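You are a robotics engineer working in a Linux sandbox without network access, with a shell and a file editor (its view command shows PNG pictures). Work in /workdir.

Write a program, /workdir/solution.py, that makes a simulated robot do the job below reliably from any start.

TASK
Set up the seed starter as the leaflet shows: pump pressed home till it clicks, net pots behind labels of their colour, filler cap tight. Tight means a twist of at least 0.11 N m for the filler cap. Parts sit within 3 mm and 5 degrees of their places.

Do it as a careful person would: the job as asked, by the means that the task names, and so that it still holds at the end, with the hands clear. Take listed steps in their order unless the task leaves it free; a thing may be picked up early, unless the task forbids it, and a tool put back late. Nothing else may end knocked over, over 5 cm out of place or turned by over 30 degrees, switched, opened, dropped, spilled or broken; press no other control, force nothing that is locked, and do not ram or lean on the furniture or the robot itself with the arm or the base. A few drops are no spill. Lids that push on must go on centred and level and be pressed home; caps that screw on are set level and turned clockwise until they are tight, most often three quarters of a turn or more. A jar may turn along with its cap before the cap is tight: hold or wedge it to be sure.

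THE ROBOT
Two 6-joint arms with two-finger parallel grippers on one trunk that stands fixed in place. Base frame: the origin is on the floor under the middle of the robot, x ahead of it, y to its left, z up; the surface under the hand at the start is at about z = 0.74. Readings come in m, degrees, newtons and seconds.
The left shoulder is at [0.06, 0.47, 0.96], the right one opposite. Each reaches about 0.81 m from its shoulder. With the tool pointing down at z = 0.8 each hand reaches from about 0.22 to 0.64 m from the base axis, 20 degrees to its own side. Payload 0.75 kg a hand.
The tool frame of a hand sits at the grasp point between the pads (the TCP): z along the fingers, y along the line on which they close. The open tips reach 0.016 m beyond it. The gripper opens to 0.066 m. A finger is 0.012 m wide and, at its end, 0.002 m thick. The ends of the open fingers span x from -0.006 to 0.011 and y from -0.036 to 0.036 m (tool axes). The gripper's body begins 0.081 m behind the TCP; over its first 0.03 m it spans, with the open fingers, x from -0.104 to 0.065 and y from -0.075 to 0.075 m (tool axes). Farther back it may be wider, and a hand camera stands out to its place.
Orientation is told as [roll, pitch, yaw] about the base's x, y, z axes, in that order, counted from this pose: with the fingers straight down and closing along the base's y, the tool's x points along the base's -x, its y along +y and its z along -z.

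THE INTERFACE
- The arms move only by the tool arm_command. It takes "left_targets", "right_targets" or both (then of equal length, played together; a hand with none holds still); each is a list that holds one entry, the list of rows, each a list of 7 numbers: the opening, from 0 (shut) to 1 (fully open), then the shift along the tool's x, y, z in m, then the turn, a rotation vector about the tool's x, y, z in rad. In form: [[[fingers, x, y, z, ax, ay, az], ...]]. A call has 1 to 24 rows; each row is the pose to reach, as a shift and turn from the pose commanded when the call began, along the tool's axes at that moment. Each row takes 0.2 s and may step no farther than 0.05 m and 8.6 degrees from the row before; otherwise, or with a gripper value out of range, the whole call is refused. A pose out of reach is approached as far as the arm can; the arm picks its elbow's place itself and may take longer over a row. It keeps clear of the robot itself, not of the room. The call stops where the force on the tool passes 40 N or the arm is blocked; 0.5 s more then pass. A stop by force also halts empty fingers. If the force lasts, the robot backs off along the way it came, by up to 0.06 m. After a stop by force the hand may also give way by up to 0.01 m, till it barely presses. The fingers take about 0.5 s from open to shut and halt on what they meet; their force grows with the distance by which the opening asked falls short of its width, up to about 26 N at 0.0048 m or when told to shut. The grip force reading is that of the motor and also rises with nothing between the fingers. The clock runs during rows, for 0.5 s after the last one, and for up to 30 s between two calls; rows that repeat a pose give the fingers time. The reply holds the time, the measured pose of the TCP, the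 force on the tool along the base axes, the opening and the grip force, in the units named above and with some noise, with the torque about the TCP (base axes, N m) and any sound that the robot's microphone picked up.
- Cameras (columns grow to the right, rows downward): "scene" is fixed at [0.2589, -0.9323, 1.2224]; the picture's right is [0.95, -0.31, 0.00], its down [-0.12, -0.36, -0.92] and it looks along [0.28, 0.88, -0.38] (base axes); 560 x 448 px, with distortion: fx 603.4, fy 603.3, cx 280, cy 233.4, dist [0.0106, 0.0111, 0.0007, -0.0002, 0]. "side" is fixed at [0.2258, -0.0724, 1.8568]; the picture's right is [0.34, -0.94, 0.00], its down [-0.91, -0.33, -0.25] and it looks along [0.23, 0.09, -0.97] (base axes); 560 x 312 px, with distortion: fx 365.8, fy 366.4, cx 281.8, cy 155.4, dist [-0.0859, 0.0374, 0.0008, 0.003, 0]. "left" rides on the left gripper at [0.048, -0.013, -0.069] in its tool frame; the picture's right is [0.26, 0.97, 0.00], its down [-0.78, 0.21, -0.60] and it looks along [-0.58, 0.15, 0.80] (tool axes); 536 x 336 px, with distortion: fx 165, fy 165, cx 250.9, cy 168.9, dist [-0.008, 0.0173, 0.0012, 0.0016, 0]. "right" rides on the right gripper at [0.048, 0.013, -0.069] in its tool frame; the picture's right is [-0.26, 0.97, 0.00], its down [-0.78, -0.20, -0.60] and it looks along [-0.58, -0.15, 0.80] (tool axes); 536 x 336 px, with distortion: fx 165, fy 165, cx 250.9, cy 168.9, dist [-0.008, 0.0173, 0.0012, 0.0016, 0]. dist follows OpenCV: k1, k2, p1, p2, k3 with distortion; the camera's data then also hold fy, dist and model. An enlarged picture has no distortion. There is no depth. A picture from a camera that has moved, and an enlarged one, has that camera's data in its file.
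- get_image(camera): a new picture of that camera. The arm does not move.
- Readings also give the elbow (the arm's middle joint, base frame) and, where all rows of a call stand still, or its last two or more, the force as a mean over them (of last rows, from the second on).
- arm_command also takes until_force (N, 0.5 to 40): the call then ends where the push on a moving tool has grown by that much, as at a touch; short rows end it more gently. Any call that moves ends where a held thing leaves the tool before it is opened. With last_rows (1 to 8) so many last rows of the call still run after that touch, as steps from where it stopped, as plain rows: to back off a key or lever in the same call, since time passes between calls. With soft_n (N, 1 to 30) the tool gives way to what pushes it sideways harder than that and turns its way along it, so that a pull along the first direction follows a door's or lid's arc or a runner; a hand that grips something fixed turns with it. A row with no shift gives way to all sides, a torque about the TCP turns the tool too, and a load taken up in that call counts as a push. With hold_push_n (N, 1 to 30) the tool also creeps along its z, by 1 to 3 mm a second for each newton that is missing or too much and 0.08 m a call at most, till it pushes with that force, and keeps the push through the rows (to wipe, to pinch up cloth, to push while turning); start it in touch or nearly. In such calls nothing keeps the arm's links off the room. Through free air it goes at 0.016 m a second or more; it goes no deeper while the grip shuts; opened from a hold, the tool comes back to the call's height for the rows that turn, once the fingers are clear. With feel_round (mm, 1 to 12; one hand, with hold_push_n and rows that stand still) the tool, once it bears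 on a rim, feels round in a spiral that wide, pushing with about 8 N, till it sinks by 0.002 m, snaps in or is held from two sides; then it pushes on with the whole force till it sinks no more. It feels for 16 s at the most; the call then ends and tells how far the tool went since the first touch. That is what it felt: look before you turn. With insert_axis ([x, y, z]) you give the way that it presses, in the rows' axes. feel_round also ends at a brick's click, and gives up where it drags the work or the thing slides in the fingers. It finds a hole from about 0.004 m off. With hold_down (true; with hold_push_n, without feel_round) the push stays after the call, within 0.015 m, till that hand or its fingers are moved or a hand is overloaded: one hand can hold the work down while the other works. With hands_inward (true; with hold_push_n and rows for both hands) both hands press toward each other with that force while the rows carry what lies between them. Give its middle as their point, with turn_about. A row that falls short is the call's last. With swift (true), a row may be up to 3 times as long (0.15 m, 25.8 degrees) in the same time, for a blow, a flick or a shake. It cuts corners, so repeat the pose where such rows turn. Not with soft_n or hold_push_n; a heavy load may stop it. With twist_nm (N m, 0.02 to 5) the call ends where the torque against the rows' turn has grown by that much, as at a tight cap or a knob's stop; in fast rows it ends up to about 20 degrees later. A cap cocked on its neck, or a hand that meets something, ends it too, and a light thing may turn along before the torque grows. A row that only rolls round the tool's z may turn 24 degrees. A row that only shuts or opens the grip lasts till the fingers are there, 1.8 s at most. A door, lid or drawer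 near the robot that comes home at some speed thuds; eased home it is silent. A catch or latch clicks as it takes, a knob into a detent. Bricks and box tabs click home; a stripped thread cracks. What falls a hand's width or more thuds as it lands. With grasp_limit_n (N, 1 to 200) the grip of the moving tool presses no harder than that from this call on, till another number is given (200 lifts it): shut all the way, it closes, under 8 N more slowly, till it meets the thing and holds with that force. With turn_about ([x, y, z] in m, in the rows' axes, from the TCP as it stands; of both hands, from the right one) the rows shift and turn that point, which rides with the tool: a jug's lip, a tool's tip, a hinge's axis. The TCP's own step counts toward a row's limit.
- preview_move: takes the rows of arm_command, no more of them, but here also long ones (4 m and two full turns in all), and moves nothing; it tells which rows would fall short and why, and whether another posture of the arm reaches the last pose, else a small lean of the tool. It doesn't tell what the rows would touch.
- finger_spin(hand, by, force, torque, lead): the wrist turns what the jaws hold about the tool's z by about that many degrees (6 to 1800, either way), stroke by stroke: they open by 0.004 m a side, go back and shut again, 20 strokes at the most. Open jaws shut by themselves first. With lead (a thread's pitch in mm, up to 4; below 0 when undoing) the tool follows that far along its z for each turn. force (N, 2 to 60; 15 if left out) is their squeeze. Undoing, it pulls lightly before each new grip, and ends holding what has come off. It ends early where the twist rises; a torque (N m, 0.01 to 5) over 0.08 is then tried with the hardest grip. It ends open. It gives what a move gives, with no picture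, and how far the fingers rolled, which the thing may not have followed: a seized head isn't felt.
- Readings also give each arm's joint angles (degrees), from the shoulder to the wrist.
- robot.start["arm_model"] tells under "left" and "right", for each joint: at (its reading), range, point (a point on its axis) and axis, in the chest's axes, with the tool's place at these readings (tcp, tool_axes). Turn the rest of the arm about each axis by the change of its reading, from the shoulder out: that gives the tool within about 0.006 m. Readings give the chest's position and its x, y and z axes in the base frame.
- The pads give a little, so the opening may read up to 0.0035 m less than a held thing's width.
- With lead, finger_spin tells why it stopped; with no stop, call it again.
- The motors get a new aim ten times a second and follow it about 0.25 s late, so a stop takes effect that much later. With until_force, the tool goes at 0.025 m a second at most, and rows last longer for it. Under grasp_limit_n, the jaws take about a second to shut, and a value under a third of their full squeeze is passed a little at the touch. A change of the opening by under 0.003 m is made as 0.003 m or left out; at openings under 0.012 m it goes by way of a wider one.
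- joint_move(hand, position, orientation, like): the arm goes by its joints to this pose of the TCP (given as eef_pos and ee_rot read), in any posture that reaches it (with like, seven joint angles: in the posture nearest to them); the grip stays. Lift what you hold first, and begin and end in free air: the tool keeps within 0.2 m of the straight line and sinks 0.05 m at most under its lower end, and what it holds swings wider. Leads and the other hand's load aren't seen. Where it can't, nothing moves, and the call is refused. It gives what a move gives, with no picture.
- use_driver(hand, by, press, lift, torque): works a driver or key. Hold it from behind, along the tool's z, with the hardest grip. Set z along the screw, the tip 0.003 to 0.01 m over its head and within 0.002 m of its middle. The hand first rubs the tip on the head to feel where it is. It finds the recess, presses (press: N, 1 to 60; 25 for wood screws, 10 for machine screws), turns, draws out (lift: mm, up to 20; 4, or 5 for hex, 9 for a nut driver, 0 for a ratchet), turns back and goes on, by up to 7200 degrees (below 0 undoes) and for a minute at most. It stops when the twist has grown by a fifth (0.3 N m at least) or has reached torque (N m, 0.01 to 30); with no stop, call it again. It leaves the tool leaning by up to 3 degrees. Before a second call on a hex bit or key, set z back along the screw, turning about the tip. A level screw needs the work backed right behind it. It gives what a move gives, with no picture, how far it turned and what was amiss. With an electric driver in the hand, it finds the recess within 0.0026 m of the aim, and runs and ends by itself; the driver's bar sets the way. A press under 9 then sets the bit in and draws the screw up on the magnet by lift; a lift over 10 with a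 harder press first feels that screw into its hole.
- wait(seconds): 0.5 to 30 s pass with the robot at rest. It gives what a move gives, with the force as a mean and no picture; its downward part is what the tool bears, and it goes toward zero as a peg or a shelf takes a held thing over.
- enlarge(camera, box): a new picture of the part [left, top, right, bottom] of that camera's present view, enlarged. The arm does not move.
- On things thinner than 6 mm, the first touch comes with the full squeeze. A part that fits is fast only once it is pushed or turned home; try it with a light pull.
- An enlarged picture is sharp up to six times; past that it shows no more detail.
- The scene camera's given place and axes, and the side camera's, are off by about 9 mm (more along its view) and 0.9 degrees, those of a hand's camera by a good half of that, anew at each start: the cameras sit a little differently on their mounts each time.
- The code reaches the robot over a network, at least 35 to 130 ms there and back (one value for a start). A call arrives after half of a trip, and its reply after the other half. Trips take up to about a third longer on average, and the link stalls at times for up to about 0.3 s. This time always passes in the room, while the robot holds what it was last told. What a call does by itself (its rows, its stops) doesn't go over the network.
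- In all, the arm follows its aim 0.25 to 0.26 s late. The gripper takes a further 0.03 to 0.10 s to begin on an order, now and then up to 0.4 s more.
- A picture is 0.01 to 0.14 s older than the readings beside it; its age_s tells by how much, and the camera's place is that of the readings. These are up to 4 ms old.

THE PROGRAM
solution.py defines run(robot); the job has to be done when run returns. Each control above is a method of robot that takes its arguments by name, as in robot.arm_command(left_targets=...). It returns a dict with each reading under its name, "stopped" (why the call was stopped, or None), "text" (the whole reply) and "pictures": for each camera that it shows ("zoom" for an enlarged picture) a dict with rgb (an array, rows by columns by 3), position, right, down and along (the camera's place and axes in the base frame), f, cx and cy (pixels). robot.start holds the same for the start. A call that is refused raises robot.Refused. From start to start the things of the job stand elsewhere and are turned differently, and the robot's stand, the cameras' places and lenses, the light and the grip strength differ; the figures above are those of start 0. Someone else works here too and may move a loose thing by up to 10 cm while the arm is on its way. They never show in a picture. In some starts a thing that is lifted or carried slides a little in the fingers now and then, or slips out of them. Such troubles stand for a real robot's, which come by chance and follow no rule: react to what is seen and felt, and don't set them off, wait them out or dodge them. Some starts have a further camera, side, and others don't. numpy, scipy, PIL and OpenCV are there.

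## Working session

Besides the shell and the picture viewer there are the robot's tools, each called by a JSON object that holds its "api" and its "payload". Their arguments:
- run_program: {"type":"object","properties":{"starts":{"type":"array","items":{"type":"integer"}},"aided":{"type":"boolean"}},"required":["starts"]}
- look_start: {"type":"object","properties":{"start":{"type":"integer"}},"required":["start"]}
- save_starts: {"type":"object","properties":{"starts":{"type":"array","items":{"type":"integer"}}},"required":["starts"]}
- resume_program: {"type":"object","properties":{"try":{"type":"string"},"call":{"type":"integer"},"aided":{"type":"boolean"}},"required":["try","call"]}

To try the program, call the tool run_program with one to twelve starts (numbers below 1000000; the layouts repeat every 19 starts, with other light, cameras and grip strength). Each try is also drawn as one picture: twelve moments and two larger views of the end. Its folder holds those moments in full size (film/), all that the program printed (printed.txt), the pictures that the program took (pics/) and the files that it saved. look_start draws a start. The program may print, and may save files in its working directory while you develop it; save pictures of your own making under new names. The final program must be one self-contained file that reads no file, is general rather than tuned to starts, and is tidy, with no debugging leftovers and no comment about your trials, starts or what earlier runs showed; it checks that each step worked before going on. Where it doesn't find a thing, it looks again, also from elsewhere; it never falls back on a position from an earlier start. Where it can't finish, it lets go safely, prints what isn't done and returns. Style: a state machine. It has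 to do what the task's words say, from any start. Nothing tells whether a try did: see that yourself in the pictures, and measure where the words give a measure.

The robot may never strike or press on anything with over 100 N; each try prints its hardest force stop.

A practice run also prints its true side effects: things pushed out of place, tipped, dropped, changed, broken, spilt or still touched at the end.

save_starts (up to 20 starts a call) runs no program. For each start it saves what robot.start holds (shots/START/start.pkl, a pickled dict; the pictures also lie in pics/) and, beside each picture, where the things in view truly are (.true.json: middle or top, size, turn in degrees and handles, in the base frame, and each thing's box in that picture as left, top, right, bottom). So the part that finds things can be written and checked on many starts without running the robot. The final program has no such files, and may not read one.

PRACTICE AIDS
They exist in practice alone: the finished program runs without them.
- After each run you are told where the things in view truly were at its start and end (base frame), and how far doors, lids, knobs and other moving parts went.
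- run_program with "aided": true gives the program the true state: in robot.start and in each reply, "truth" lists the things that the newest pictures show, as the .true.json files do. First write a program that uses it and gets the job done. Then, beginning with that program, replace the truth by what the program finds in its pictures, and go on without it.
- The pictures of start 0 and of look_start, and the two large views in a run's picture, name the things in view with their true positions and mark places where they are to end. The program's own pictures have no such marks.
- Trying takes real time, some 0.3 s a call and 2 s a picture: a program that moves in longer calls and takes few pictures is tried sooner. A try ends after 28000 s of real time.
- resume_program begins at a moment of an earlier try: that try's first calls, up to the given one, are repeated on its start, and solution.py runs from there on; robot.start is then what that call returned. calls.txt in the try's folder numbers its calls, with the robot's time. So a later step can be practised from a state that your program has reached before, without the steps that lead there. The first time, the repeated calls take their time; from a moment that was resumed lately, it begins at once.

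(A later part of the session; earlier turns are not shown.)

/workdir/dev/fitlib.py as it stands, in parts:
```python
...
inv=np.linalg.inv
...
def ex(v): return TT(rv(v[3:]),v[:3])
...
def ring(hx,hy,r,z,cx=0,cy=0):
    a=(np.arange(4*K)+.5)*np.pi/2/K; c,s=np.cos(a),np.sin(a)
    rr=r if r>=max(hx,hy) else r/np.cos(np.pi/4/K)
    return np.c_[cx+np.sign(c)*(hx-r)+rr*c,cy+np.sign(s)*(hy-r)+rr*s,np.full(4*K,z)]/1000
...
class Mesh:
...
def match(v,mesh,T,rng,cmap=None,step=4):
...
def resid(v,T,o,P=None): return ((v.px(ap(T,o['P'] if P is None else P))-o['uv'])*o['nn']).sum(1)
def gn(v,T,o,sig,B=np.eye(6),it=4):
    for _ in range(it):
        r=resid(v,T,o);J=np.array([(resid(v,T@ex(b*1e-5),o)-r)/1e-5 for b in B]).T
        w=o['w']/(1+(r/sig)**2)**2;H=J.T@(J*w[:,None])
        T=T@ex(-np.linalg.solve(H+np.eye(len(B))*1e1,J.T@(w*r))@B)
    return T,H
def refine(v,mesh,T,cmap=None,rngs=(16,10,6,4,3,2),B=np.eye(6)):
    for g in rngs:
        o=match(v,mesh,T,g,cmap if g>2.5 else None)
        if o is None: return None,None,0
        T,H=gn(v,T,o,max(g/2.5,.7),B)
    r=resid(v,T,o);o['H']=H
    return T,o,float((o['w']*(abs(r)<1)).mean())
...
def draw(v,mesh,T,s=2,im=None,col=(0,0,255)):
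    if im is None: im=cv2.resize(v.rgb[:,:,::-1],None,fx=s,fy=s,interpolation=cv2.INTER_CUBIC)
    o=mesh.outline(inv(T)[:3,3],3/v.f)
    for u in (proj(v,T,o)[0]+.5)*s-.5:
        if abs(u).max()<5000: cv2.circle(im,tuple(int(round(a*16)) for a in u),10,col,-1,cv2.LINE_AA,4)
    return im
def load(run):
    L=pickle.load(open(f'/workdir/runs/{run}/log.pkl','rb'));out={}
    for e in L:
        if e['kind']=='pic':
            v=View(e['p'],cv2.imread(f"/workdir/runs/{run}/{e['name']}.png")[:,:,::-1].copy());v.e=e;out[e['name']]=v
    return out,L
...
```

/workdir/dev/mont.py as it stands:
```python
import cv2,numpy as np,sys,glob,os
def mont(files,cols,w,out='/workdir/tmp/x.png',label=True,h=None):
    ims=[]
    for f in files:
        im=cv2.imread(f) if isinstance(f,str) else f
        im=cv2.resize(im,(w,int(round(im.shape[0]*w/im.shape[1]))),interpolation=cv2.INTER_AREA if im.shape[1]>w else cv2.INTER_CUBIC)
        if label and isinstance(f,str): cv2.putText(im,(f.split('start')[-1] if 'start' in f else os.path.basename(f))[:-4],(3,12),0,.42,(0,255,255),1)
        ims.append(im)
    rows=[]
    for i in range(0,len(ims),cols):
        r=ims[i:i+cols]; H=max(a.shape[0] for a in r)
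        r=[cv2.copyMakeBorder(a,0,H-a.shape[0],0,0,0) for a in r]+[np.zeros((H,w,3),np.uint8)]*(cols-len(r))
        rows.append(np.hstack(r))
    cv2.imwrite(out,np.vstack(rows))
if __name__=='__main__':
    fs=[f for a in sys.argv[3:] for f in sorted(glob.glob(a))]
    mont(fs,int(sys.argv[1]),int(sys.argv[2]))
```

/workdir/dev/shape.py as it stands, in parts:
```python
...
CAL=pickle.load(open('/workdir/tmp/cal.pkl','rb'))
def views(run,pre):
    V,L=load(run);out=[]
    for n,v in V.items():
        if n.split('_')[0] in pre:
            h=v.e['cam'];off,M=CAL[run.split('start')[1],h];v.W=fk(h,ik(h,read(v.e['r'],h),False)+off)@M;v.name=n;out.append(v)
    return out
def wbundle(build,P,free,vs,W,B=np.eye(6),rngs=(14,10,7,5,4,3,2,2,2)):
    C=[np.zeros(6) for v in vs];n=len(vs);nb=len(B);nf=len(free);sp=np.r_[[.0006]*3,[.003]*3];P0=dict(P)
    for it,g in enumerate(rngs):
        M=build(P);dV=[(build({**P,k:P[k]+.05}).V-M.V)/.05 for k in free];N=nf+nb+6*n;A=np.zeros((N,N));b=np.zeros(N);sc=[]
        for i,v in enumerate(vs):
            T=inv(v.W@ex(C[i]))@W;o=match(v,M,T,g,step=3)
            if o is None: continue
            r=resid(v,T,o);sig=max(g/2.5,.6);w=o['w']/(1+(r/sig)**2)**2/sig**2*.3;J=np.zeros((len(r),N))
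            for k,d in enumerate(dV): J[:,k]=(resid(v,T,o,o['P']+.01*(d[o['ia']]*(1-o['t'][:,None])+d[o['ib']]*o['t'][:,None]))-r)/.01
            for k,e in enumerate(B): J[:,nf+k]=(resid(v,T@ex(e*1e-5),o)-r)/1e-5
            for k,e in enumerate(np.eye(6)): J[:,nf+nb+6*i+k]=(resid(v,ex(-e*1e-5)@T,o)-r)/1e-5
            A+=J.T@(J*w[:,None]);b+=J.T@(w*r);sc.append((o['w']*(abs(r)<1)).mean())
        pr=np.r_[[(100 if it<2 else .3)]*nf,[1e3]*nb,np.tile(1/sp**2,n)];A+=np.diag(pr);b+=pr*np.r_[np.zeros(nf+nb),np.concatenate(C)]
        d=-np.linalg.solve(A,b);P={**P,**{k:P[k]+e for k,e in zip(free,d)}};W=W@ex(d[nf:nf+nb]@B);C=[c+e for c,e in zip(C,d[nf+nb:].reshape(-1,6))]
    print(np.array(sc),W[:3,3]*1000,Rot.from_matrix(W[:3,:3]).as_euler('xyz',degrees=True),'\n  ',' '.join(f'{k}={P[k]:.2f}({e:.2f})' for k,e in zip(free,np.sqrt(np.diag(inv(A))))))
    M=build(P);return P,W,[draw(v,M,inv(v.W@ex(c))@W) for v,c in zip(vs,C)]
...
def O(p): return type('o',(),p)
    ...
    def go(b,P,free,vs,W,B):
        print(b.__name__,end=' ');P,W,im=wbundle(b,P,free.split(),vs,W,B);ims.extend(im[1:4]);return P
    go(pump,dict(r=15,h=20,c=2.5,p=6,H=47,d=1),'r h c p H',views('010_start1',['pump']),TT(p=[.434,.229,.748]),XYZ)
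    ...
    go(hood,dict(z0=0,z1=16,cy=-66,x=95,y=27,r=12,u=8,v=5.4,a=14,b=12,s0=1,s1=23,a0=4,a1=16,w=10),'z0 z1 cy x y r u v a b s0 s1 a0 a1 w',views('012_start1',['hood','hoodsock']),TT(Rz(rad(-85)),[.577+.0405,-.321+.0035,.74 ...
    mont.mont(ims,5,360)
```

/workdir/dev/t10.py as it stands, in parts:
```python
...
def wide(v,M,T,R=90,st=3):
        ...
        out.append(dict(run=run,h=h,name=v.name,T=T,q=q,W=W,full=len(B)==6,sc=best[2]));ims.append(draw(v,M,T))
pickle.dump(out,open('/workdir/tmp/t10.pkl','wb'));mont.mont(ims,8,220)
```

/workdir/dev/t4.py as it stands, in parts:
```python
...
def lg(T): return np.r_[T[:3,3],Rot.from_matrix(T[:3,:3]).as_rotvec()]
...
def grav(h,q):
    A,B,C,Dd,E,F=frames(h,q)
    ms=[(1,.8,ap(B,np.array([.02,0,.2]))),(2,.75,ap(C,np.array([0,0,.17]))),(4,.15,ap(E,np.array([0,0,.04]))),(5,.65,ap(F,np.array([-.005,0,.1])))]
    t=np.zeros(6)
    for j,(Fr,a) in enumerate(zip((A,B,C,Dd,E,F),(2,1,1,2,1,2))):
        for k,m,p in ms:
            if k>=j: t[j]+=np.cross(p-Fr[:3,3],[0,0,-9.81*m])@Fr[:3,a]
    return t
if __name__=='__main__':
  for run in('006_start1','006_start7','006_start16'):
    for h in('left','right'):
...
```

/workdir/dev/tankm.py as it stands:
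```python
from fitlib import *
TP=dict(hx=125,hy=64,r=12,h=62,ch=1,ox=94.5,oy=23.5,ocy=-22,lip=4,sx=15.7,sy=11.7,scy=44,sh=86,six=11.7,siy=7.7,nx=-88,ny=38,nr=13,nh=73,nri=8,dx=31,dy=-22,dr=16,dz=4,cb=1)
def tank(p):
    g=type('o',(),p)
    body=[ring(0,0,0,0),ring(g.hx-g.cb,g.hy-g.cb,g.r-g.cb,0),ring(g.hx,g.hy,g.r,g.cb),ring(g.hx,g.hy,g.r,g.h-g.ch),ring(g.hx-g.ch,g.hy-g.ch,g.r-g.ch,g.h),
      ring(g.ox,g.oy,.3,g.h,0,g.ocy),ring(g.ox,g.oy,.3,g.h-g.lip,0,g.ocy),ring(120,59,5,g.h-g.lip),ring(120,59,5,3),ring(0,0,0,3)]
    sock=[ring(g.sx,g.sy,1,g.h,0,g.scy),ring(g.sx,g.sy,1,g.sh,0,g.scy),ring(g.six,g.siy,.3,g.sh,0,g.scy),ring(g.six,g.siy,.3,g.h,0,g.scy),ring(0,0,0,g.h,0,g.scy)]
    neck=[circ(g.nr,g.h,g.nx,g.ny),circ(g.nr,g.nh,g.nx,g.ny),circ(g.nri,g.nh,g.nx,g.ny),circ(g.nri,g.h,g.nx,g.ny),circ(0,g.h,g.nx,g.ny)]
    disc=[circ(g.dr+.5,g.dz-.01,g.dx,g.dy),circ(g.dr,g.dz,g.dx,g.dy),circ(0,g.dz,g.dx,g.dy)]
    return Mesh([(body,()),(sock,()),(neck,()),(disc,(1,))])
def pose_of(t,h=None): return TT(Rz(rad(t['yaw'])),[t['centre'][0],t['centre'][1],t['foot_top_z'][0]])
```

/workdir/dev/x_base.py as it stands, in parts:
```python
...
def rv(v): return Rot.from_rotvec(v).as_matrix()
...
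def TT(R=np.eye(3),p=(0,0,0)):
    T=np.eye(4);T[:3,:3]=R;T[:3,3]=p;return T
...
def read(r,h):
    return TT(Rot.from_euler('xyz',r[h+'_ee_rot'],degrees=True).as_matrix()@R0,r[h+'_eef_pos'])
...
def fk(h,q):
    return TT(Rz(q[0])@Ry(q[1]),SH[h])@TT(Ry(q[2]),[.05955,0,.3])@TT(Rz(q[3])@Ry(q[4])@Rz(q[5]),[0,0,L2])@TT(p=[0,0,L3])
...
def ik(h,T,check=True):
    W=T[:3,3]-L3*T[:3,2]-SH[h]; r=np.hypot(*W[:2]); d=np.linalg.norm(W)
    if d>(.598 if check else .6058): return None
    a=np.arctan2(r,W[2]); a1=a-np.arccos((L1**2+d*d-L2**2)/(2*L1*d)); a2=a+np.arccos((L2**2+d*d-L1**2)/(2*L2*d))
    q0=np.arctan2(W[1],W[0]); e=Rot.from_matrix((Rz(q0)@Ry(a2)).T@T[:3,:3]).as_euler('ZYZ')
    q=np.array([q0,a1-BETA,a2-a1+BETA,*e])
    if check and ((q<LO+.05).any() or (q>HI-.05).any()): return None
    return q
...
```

```bash
cd /workdir/dev; export OMP_NUM_THREADS=1 OPENBLAS_NUM_THREADS=1; cat > t11.py <<'EOF'
from t4 import *
N=pickle.load(open('/workdir/tmp/t10.pkl','rb'))
for st,h in(('1','left'),('1','right'),('16','left')):
    a=[dict(e,q=ik(h,e['tcp'],False),full=True,name='tank',src=0) for e in D if e['run']=='006_start'+st and e['h']==h]
    b=[dict(e,src=1) for e in N if e['run'].endswith('start'+st) and e['h']==h]
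    Mn=TT(rv([-.5440,-.4184,1.2636] if h=='left' else [-.4486,-.5823,1.7578]),[.04776,-.01265 if h=='left' else .01265,-.06942])
    for tag,d in(('old',a),('new',b),('both',a+b)):
      names=sorted({e['name'].split('_')[0] for e in d})
      for e in d: e['g']=grav(h,e['q']);e['k']=names.index(e['name'].split('_')[0])
      for use in('','sb'):
        def res(x,e):
            q=e['q']+x[:6]
            if 's' in use: q=q+x[12:18]*e['g']
            if 'b' in use: q=q+x[18:24]*np.tanh(e['g']/.05)
            w=x[24+3*e['k']:][:3];W=e['W']@ex(np.r_[w[:2],0,0,0,w[2]])
            r=lg(inv(W)@fk(h,q)@Mn@ex(x[6:12])@e['T'])
            if not e['full']: r[:3]=(fk(h,q)@Mn@ex(x[6:12])@e['T'])[:3,3]-W[:3,3];r[3:]=0
            return r/np.r_[[.0005]*3,[.004]*3]
        sp=np.r_[[.05]*6,[.008]*3,[.01]*3,[.01]*6,[.02]*6,[.0005,.0005,.005]*len(names)]
        f=lambda x:np.concatenate([res(x,e) for e in d]+[x/sp])
        x=least_squares(f,np.zeros(len(sp)),loss='soft_l1').x;r=f(x)[:6*len(d)].reshape(-1,6)*.5
        print(st,h,tag,use.ljust(2),np.sqrt((r[:,:3]**2).mean(0)),'off',np.degrees(x[:6]),'cam',x[6:9]*1000,np.degrees(x[9:12]))
        if use: print('         sag',np.degrees(x[12:18]),'b',np.degrees(x[18:24]))
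EOF
python3 t11.py; sed -n 1,30p t3.py; cat x3.py | head -40
```

```text
1 left old    [0.36 0.6  0.44] off [ 0.86  0.03 -0.42 -2.25  2.15 -3.69] cam [ 0.26 -2.38  4.77] [ 0.02 -0.14 -0.23]
1 left old sb [0.35 0.63 0.45] off [ 0.95  0.27  0.11 -2.3   2.18 -3.66] cam [ 0.15 -2.3   4.82] [ 0.02 -0.12 -0.22]
         sag [ 0.   -0.02 -0.2   0.22  0.11  0.  ] b [-0.    0.04  0.02 -0.07 -0.04  0.15]
1 left new    [0.5  0.52 0.92] off [ 0.98 -0.21 -0.19 -2.14  1.9  -3.26] cam [-0.87 -3.31  6.24] [ 0.08  0.05 -0.07]
1 left new sb [0.53 0.44 0.94] off [ 1.03  0.92 -0.47 -2.13  2.19 -3.27] cam [-0.56 -1.95  5.12] [ 0.2  -0.02 -0.12]
         sag [-0.   -0.09 -0.11 -0.57  0.02  0.  ] b [ 0.    0.14 -0.07  0.02 -0.02  0.41]
1 left both    [0.52 0.52 0.78] off [ 0.97 -0.2  -0.17 -2.2   1.96 -3.65] cam [-0.01 -3.22  5.72] [ 0.01 -0.11 -0.2 ]
1 left both sb [0.49 0.54 0.75] off [ 1.02  0.45 -0.01 -2.21  2.12 -3.66] cam [-0.07 -2.68  5.02] [-0.  -0.1 -0.2]
         sag [ 0.   -0.04 -0.19 -0.09  0.13  0.  ] b [ 0.    0.07 -0.   -0.04 -0.02  0.2 ]
1 right old    [0.36 0.33 0.42] off [-0.64  0.12 -0.36  2.99 -2.53 -1.4 ] cam [ 0.98 -3.71 -7.74] [0.28 0.11 0.01]
1 right old sb [0.34 0.23 0.39] off [-0.64 -0.08 -0.35  2.99 -1.82 -1.4 ] cam [ 0.93 -3.86 -7.52] [0.29 0.12 0.02]
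         sag [-0.    0.01  0.05  0.45 -0.13  0.  ] b [-0.   -0.01 -0.06 -0.04 -0.66 -0.01]
1 right new    [3.53 2.67 5.36] off [-0.76  0.    0.38  3.24 -2.18 -1.35] cam [  2.35  -1.26 -18.43] [-0.19  0.03 -0.05]
1 right new sb [3.18 2.22 5.3 ] off [-0.76 -1.32  1.21  3.25 -2.73 -1.16] cam [  3.1   -3.04 -18.09] [-0.38 -0.13 -0.17]
         sag [-0.    0.14 -0.12  1.17  0.92  0.  ] b [-0.   -0.2   0.18 -0.31 -0.62 -0.01]
1 right both    [2.09 2.35 4.13] off [-0.98  0.29 -0.41  3.02 -2.42 -1.41] cam [  1.18  -2.92 -10.32] [ 0.19  0.09 -0.  ]
1 right both sb [2.02 2.39 3.79] off [-0.82 -0.23 -0.34  2.99 -2.41 -1.36] cam [  1.13  -2.71 -10.82] [0.19 0.1  0.  ]
         sag [-0.    0.04  0.11  0.08 -0.79 -0.  ] b [-0.   -0.04 -0.05 -0.03  0.04 -0.15]
16 left old    [2.43 1.06 1.32] off [-0.85  0.26 -0.18  1.9  -2.49 -0.98] cam [-3.31 -7.16 -1.89] [-0.33  0.48  0.27]
16 left old sb [2.45 1.06 1.18] off [-0.9  -0.19  0.26  1.9  -2.55 -0.97] cam [-3.43 -7.04 -2.27] [-0.35  0.5   0.28]
         sag [ 0.    0.04 -0.04  0.02 -0.04 -0.  ] b [ 0.   -0.03  0.04  0.   -0.07 -0.05]
16 left new    [0.22 0.33 0.53] off [-0.71  1.59 -0.23  1.85 -1.45 -2.29] cam [-1.91 -5.06 -9.81] [-1.02 -0.01 -0.09]
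16 left new sb [0.11 0.3  0.38] off [-0.64  0.77 -0.14  1.63 -1.53 -4.54] cam [-1.26 -2.97 -9.39] [-0.23 -0.17 -0.26]
         sag [ 0.    0.07  0.08  0.25 -0.07 -0.  ] b [-0.    0.12 -0.02 -0.24  0.23 -0.03]
16 left both    [2.21 0.98 1.29] off [-0.85  0.24 -0.1   1.9  -2.49 -0.98] cam [-3.3  -7.03 -2.43] [-0.35  0.48  0.27]
16 left both sb [2.24 1.   1.09] off [-0.86 -0.09  0.13  1.89 -2.56 -0.97] cam [-3.43 -6.61 -3.03] [-0.35  0.5   0.28]
         sag [ 0.    0.04 -0.01 -0.03 -0.17 -0.  ] b [-0.   -0.01  0.02 -0.01 -0.06 -0.04]
from tankm import *
np.set_printoptions(precision=2,suppress=True,linewidth=170)
P=dict(TP);P.update(r=10.3,h=62,ch=.25,ox=95.1,oy=24.1,lip=3.8,sx=15.05,sy=11.2,six=11.35,siy=7.3,nr=12.8,nh=71.8,nri=9,dx=32,dr=15.9,dz=7.2,cb=2.7)
M=tank(P);_,Ts=pickle.load(open('/workdir/tmp/t2.pkl','rb'));D=[]
def lg(T): return np.r_[T[:3,3],Rot.from_matrix(T[:3,:3]).as_rotvec()]
for run in('006_start1','006_start7','006_start16'):
    V,L=load(run);W=pose_of([t for e in L if e['kind']=='pic' for t in e['truth'] if 'tank' in t['name']][0])
    for h in('left','right'):
        mo=[];dq=[];dp=[]
        for n,v in V.items():
            if n.startswith(h) and (run,n) in Ts:
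                T,o,s=refine(v,M,Ts[run,n],None,(2,2));r=v.e['r']
                mo.append(lg(inv(read(r,h))@v.T));dp.append(lg(inv(fk(h,joints(r,h)))@read(r,h)))
                i=L.index(v.e) if 0 else [k for k,e in enumerate(L) if e is v.e][0]
                cmd=L[i-2]['cmd'][h];prev=[e for e in L[:i-3] if e['kind']=='wait'][-1:] 
                D.append(dict(run=run,h=h,n=n,T=T,H=o['H'],cam=v.T,q=joints(r,h),W=W,cmd=cmd,qprev=joints(prev[0]['r'],h) if prev else None,tcp=read(r,h)))
        print(run,h,np.mean(mo,0)*1000,np.std(mo,0)*1000,'\n   fk',np.mean(dp,0)*1000,np.std(dp,0)*1000)
pickle.dump(D,open('/workdir/tmp/t3.pkl','wb'))
def run(robot):
    x=X(robot); t=x.thing('tank'); C=np.array(t['centre']); h='left'
    x.jm('right',tool([.25,-.6,1.05],-30))
    W=TT(Rz(rad(t['yaw'])),[C[0],C[1],.748])
    off=rad([.96,.17,.6,-2.35,2.14,-3.67])
    def cmd(T): return fk(h,ik(h,T,False)-off)
    def st(n):
        r=x.r; print(n,r['left_eef_pos'],r['left_ee_rot'],r['left_contact_force'],r.get('left_mean force'),r['left_ft_torque'],r['left_gripper_width'],r['left_gripper_force'],[k for k in r if 'sound' in k])
    p=(W@[0,-.055,.055,1])[:3]
    G=tool(p,-90,45,0); print(ik(h,G))
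    A=G.copy();A[:3,3]+=[0,0,.06]
    B=A.copy();B[:3,3]+=[-.05,.03,.06]
    x.jm(h,cmd(B)); x.go(h,cmd(A),g=.65); st('above'); x.img(h,'a')
    x.go(h,cmd(G),step=.01); st('down'); x.img(h,'b'); x.img('scene','s0'); x.zat('scene',p,.25,'s1')
    x.go(h,cmd(G),g=0,hold=3); st('shut'); x.img(h,'c'); x.wait(1); st('w')
    A=G.copy();A[:3,3]+=[0,0,.05]
    x.go(h,cmd(A),step=.005); x.wait(1); st('lift'); x.zat('scene',p,.35,'s2'); print(x.thing('tank'))
    A[:3,3]+=[0,-.0,0]
    A=TT(p=[.056,.01,0])@A
    x.go(h,cmd(A),step=.005); x.wait(1); st('moved');x.zat('scene',p,.35,'s3'); print(x.thing('tank'))
    x.go(h,cmd(TT(p=[0,0,-.05])@A),step=.005); st('set'); x.go(h,x.cmd[h],g=.6,hold=3); x.go(h,cmd(TT(p=[0,0,.05])@A)); x.zat('scene',p,.35,'s4')
    x.done()
```

```bash
cd /workdir/dev; export OMP_NUM_THREADS=1 OPENBLAS_NUM_THREADS=1; cat > t12.py <<'EOF'
from t4 import *
N=pickle.load(open('/workdir/tmp/t10.pkl','rb'))
for st,h in(('1','left'),('1','right'),('7','left'),('7','right'),('16','left'),('16','right')):
    a=[dict(e,q=ik(h,e['tcp'],False),full=True,name='tank',src=0) for e in D if e['run']=='006_start'+st and e['h']==h]
    b=[dict(e,src=1) for e in N if e['run'].endswith('start'+st) and e['h']==h and h=='left']
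    Mn=TT(rv([-.5440,-.4184,1.2636] if h=='left' else [-.4486,-.5823,1.7578]),[.04776,-.01265 if h=='left' else .01265,-.06942])
    for tag,d in(('old',a),('both',a+b))[:1+bool(b)]:
        names=sorted({e['name'].split('_')[0] for e in d})
        for e in d: e['k']=names.index(e['name'].split('_')[0])
        def res(x,e):
            q=e['q']+x[:6]
            w=x[18+3*e['k']:][:3];W=e['W']@ex(np.r_[w[:2],0,0,0,w[2]]);C=ex(x[12:18])@fk(h,q)@Mn@ex(x[6:12])@e['T']
            r=lg(inv(W)@C)
            if not e['full']: r[:3]=C[:3,3]-W[:3,3];r[3:]=0
            return r/np.r_[[.0005]*3,[.004]*3]
        sp=np.r_[[.05]*6,[.008]*3,[.01]*3,[.01]*3,[1e-5]*3,[.0003,.0003,.005]*len(names)]
        def f(x):
            r=np.concatenate([res(x,e) for e in d]);return np.r_[r/(1+r*r/4)**.25,x/sp]
        s=least_squares(f,np.zeros(len(sp)));x=s.x;r=f(x)[:6*len(d)].reshape(-1,6)*.5;sd=np.sqrt(np.diag(inv(s.jac.T@s.jac)))
        print(st,h,tag,np.median(abs(r),0)*1.48,'off',np.degrees(x[:6]),'cam',x[6:9]*1000,'base',x[12:15]*1000,'+-',sd[12:15]*1000)
EOF
python3 t12.py
```

```text
1 left old [0.37 0.52 0.35 0.51 0.67 0.14] off [ 0.57 -0.1  -0.4  -2.24  2.23 -3.66] cam [ 0.24 -2.04  4.03] base [ 5.56  1.71 -1.64] +- [2.07 2.5  0.88]
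1 left both [0.44 0.4  0.5  0.68 0.36 0.05] off [ 0.59 -0.38 -0.11 -2.21  2.06 -3.63] cam [-0.03 -2.76  5.08] base [ 5.01  2.1  -1.91] +- [0.33 0.46 0.57]
1 right old [0.31 0.35 0.39 0.38 0.34 0.17] off [-0.63  0.2  -0.45  2.99 -2.55 -1.39] cam [ 0.98 -3.9  -7.39] base [-7.38 -5.59  0.48] +- [2.55 2.53 1.02]
7 left old [0.24 0.25 0.31 0.28 0.14 0.11] off [ 1.05 -0.07  0.22 -2.79 -2.07  2.78] cam [ 2.4   2.2  -6.17] base [-7.16  0.91  1.96] +- [2.36 2.56 0.99]
7 right old [0.28 0.42 0.3  0.24 0.6  0.09] off [-0.38  0.11  0.28  1.33 -0.86  0.83] cam [ 1.83  2.67 17.66] base [-0.06 -1.51  2.3 ] +- [2.26 2.54 1.01]
16 left old [0.29 0.37 0.33 0.49 0.5  0.13] off [-1.02  0.31 -0.24  1.9  -2.5  -1.01] cam [-3.25 -7.41 -1.49] base [-5.46  2.92  0.41] +- [2.02 2.66 1.06]
16 left both [0.31 0.3  0.38 0.62 0.29 0.12] off [-0.55  0.46 -0.25  1.89 -2.55 -1.  ] cam [-3.23 -7.5  -1.65] base [-8.72 -1.32  1.97] +- [0.5  0.67 0.77]
16 right old [0.29 0.18 0.27 0.17 0.1  0.11] off [-0.77  0.06 -0.11  1.34  0.48 -1.61] cam [-1.7   0.28 -0.78] base [-2.18  2.57  0.67] +- [2.58 2.62 1.01]
```

View /workdir/tmp/x.png

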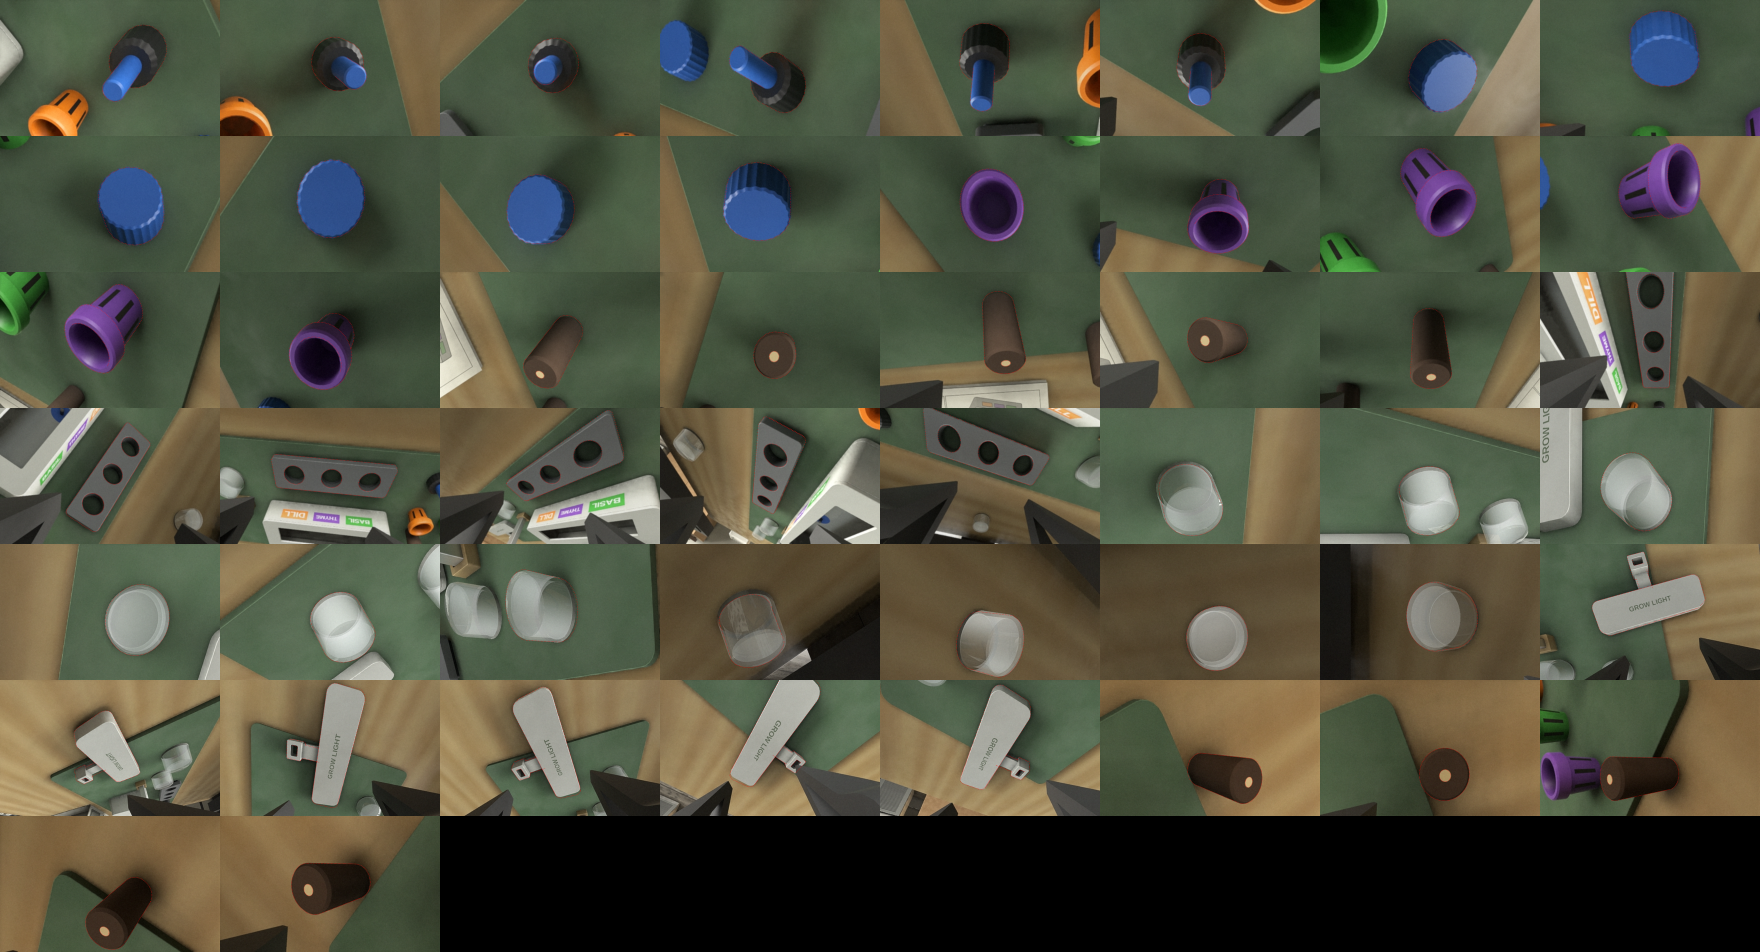

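```bash
cd /workdir/dev; export OMP_NUM_THREADS=1 OPENBLAS_NUM_THREADS=1
python3 - <<'EOF'
s=open('t12.py').read()
s=s.replace("        print(st,h,tag,","        OUT[st,h]=(x[:6],Mn@ex(x[6:12]),ex(x[12:18]))\n        0 and print(st,h,tag,").replace("N=pickle","OUT={};N=pickle")+"pickle.dump(OUT,open('/workdir/tmp/cal.pkl','wb'))\n"
exec(s)
s=open('shape.py').read()
s=s.replace("off,M=CAL","off,M,B=CAL").replace("v.W=fk(","v.W=B@fk(").replace("ims.extend(im[1:4])","ims.extend(im[1:4] if b in(dome,post,hood) else im[1:2])").replace("rngs=(14,10,7,5,4,3,2,2,2)","rngs=(14,10,7,7,5,5,4,3,3,2,2,2)").replace("mont.mont(ims,5,360)","mont.mont(ims,4,420)")
open('shape.py','w').write(s)
EOF
python3 shape.py
```

```text
pump [0.87 0.79 0.63 0.82 0.84 0.84] [434.06 228.53 747.65] [0. 0. 0.] 
   r=15.03(0.06) h=19.72(1.29) c=2.78(1.29) p=6.58(0.03) H=46.95(0.21)
cap [0.72 0.74 0.64 0.39 0.6  0.71] [434.64 318.71 747.95] [0. 0. 0.] 
   r=17.02(0.05) h=16.02(0.13)
pot [0.46 0.73 0.93 0.87 0.86 0.55] [509.24 383.45 748.91] [0. 0. 0.] 
   a=13.99(0.08) b=16.84(0.14) h=31.58(0.17) r=19.90(0.05) H=43.70(0.17) i=15.77(0.06)
cone [0.73 0.74 0.87 0.76 0.72] [634.64 326.04 749.71] [0. 0. 0.] 
   a=10.72(0.08) r=13.35(0.06) H=48.10(0.29) s=3.09(0.05) c=1.79(0.12)
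cone [0.95 0.91 0.9  0.94 0.98] [451.47 463.92 740.13] [0. 0. 0.] 
   a=10.84(0.05) r=13.45(0.05) H=47.18(0.22) s=3.10(0.04) c=1.83(0.10)
dome [0.37 0.97 0.92 1.   1.   0.18] [ 449.5  -242.94  749.73] [0. 0. 0.] 
   r=24.05(0.09) R=23.35(0.09) H=34.11(0.22) c=3.94(0.45) d=1.48(0.18)
dome [0.67 0.69 0.3  0.32] [257.7   23.73 743.07] [0. 0. 0.] 
   r=24.22(0.13) R=23.53(0.13) H=36.43(0.76) c=8.32(0.76) d=5.64(0.80)
post [0.9  0.79 0.79 0.83 0.74 0.91 0.91 0.87 0.56 0.98 0.86] [ 524.94 -127.29  748.  ] [  0.09  -0.13 -90.04] 
   x=10.91(0.04) y=6.98(0.03) h=117.80(0.32) u=7.87(0.04) v=4.96(0.03) H=141.97(0.28)
deck [0.98 0.91 1.   0.96 0.85 0.99] [438.5   53.75 748.  ] [  0.     0.   -89.98] 
   h=6.57(0.25) x=99.51(0.14) y=28.54(0.06) r=6.56(0.39) H=16.51(0.21) o=17.38(0.04) p=63.69(0.10)
hood [0.99 0.94 0.99 0.99 0.97 0.98 0.86 0.96 0.97 0.9  0.66 0.88] [ 620.77 -317.55  748.  ] [  0.     0.   -84.59] 
   z0=1.22(0.43) z1=16.67(0.38) cy=-66.08(0.14) x=95.05(0.19) y=28.02(0.07) r=12.43(0.29) u=8.28(0.06) v=5.39(0.06) a=14.26(0.04) b=11.12(0.05) s0=1.83(0.42) s1=23.97(0.37) a0=12.51(0.39) a1=13.04(0.41) w=11.80(0.06)
```

View /workdir/tmp/x.png

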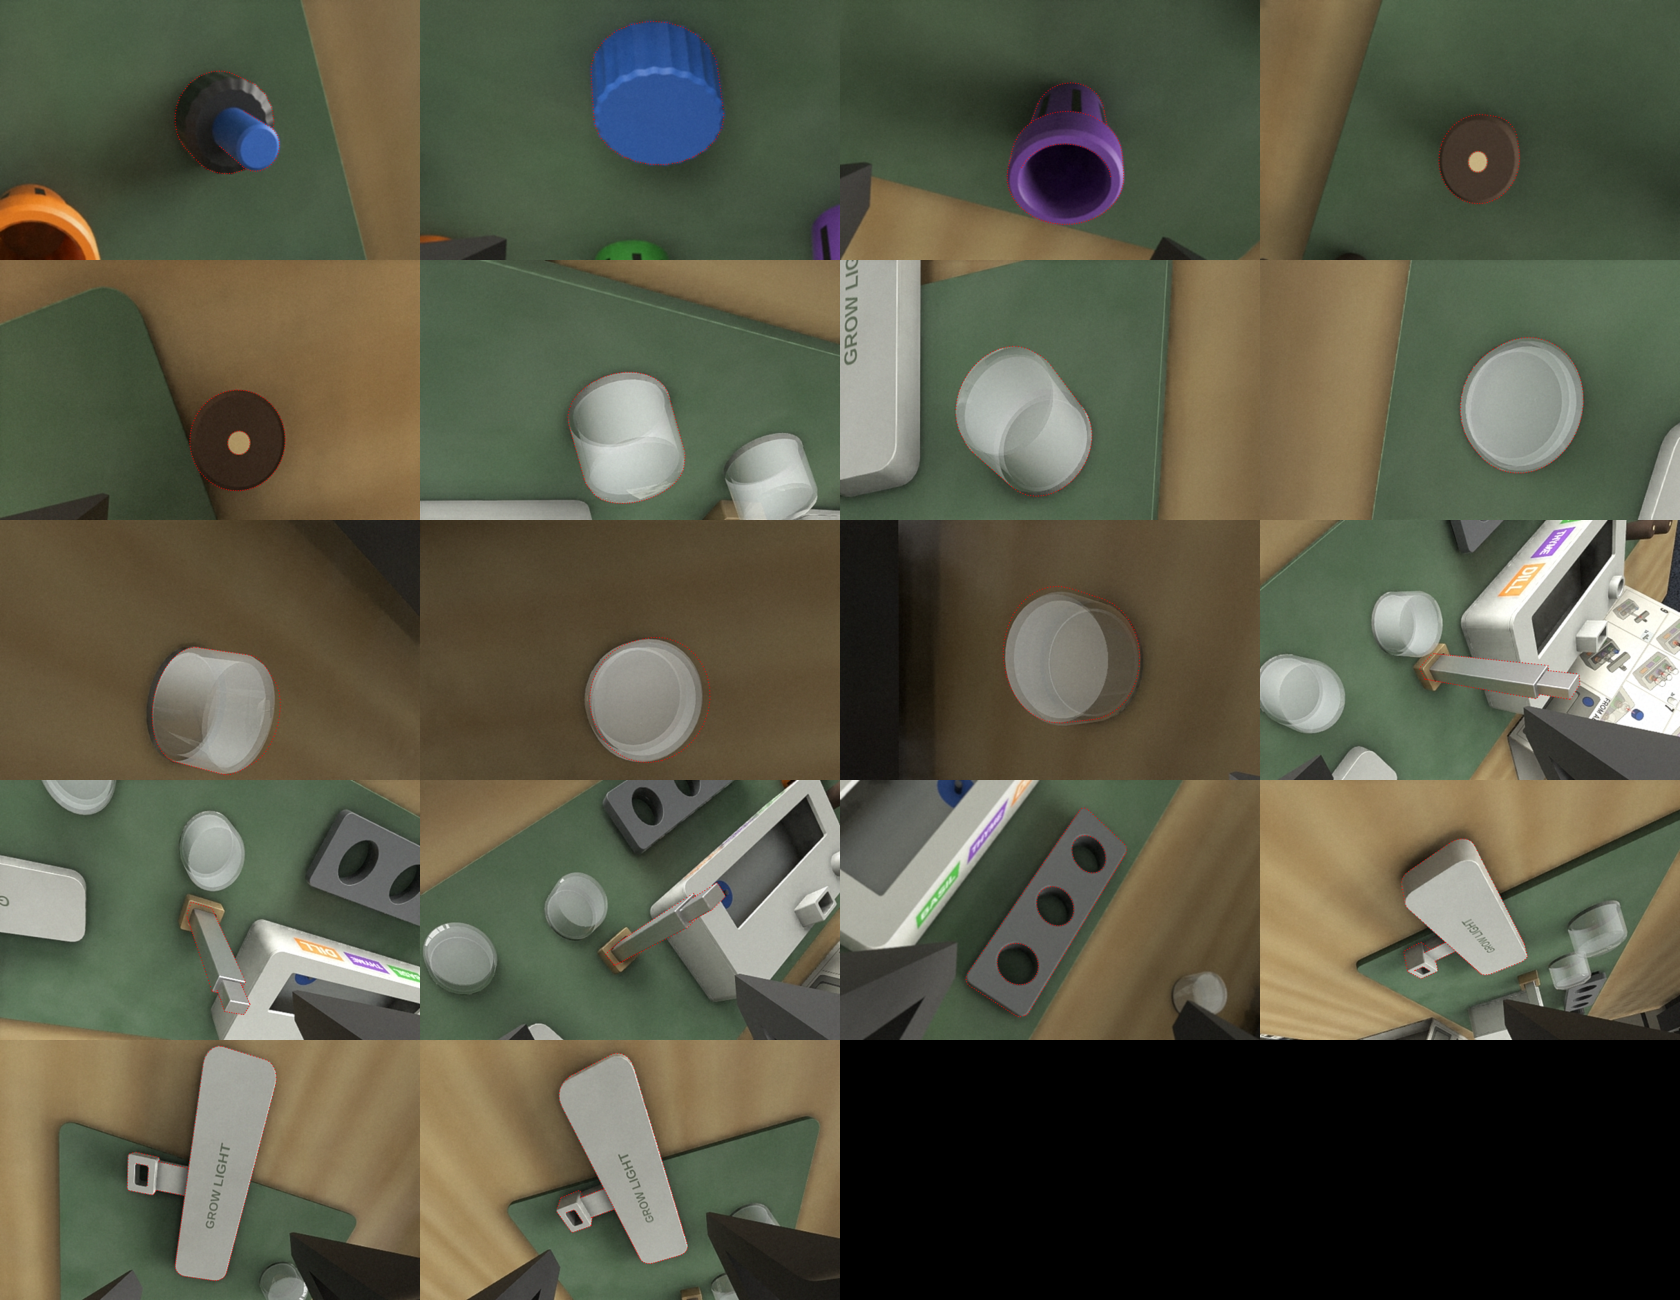

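```bash
cd /workdir
python3 dev/mont.py 3 540 'runs/010_start16/fs0.png' 'runs/010_start16/fs45.png' 'runs/010_start16/fs90.png' 'runs/010_start16/fs135.png' 'runs/010_start16/fs-45.png' 'runs/010_start16/fs-90.png' 'runs/010_start16/left1.png' 'runs/010_start16/left0.3.png' 'runs/010_start16/left0.3z.png' 'runs/010_start16/right1.png' 'runs/010_start16/right0.3.png' 'runs/010_start16/right0.3z.png'
```

```text
(no output)
```

View /workdir/tmp/x.png

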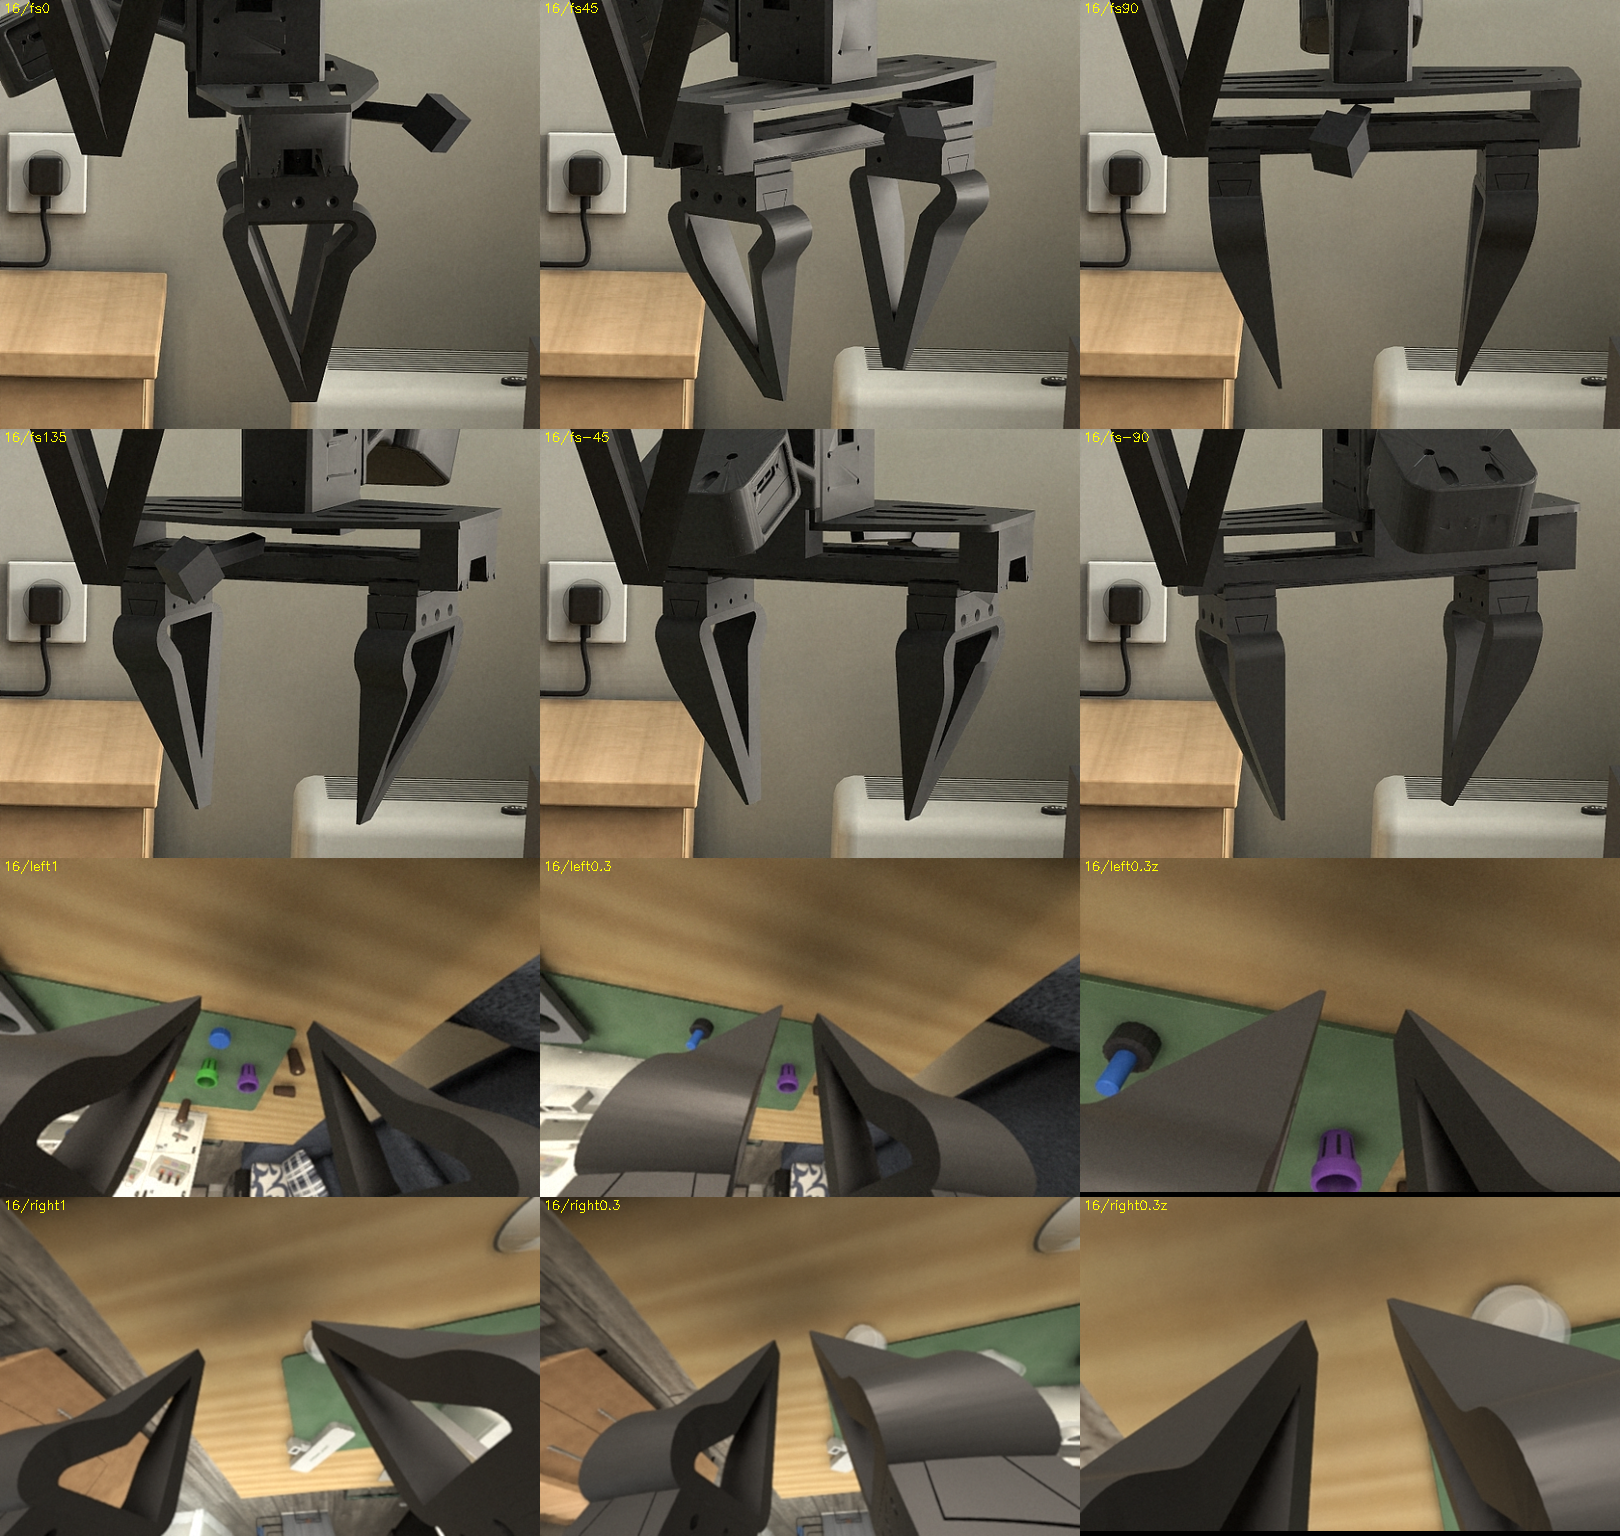

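```bash
cd /workdir/dev; export OMP_NUM_THREADS=1 OPENBLAS_NUM_THREADS=1; cat > t13.py <<'EOF'
from shape import *
V,L=load('010_start16')
def fing(p,w):
    g=O(p);Ls=[]
    for s in(1,-1):
        R=[]
        S=[(g.z0,g.a0,g.b0,g.i0,g.o0),(-15,g.a1,g.b1,g.i1,g.o1),(-32,g.a2,g.b2,g.i2,g.o2),(-44,g.a3,g.b3,g.i3,g.o3),(-54,g.a3,g.b3,g.i3+1,g.o3),(-58,-21,19,g.i3+1,g.o3),(-75,-21,19,g.i3+1,g.o3)][::-1]
        for z,a,b,i,o in S: R.append(ring((b-a)/2,(o-i)/2,.1,z,(a+b)/2,s*(w/2+(i+o)/2)))
        Ls.append(([R[0].mean(0)[None].repeat(32,0)]+R+[R[-1].mean(0)[None].repeat(32,0)],()))
    return Mesh(Ls)
P=dict(z0=16,a0=-4,b0=7,i0=0,o0=2,a1=-16,b1=14,i1=3,o1=16,a2=-22,b2=18,i2=5,o2=23,a3=-27,b3=28,i3=6,o3=26)
obs=[]
for n,v in V.items():
    if n[:2]=='fs':
        h='right';off,M,B=CAL['16',h];T=inv(v.T)@B@fk(h,ik(h,read(v.e['r'],h),False)+off);obs.append([v,T,66.,True])
    elif n[:4] in('left','righ'):
        h=v.e['cam'];obs.append([v,inv(CAL['16',h][1]),v.e['r'][h+'_gripper_width']*1000,False]);print(n,obs[-1][2])
exec(open('t10.py').read().split('jobs=')[0])
for ob in obs:
    if ob[3]:
        M=fing(P,66);ob[1]=max((refine(ob[0],M,T,None,(8,5,3),np.eye(6)[:3]) for T in wide(ob[0],M,ob[1])[2:3]),key=lambda t:t[2])[0]
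free=list(P)
for g in(10,8,6,5,4,3,3):
    A=np.eye(len(free))*3.;b=np.zeros(len(free))
    for ob in obs:
        v,T,w,sc=ob;M=fing(P,w);dV=[(fing({**P,k:P[k]+.05},w).V-M.V)/.05 for k in free];o=match(v,M,T,g if v.f>200 else g/2+1)
        if sc: T=ob[1]=gn(v,T,o,g/2,np.eye(6)[:2]@np.kron(np.eye(2),T[:3,:3]))[0]
        r=resid(v,T,o);ww=o['w']/(1+(r/(g/3))**2)**2
        S=np.array([(resid(v,T,o,o['P']+.01*(d[o['ia']]*(1-o['t'][:,None])+d[o['ib']]*o['t'][:,None]))-r)/.01 for d in dV]).T
        A+=S.T@(S*ww[:,None]);b+=S.T@(ww*r)
    P={k:P[k]-e for k,e in zip(free,np.linalg.solve(A,b))}
print({k:round(float(v),1) for k,v in P.items()})
mont.mont([draw(v,fing(P,w),T) for v,T,w,_ in obs[0:3]+obs[6:8]+obs[11:12]+obs[12:14]+obs[17:18]],3,560)
EOF
python3 t13.py
```

```text
left1 66.10000000000001
left1z 66.10000000000001
left0.6 39.9
left0.6z 39.9
left0.3 20.1
left0.3z 20.1
right1 66.10000000000001
right1z 66.10000000000001
right0.6 39.9
right0.6z 39.9
right0.3 20.1
right0.3z 20.1
{'z0': 16.3, 'a0': -1.9, 'b0': 8.3, 'i0': 0.0, 'o0': 1.9, 'a1': -14.0, 'b1': 14.5, 'i1': 3.2, 'o1': 15.9, 'a2': -20.6, 'b2': 17.9, 'i2': 5.1, 'o2': 23.2, 'a3': -26.6, 'b3': 27.4, 'i3': 6.7, 'o3': 25.9}
```

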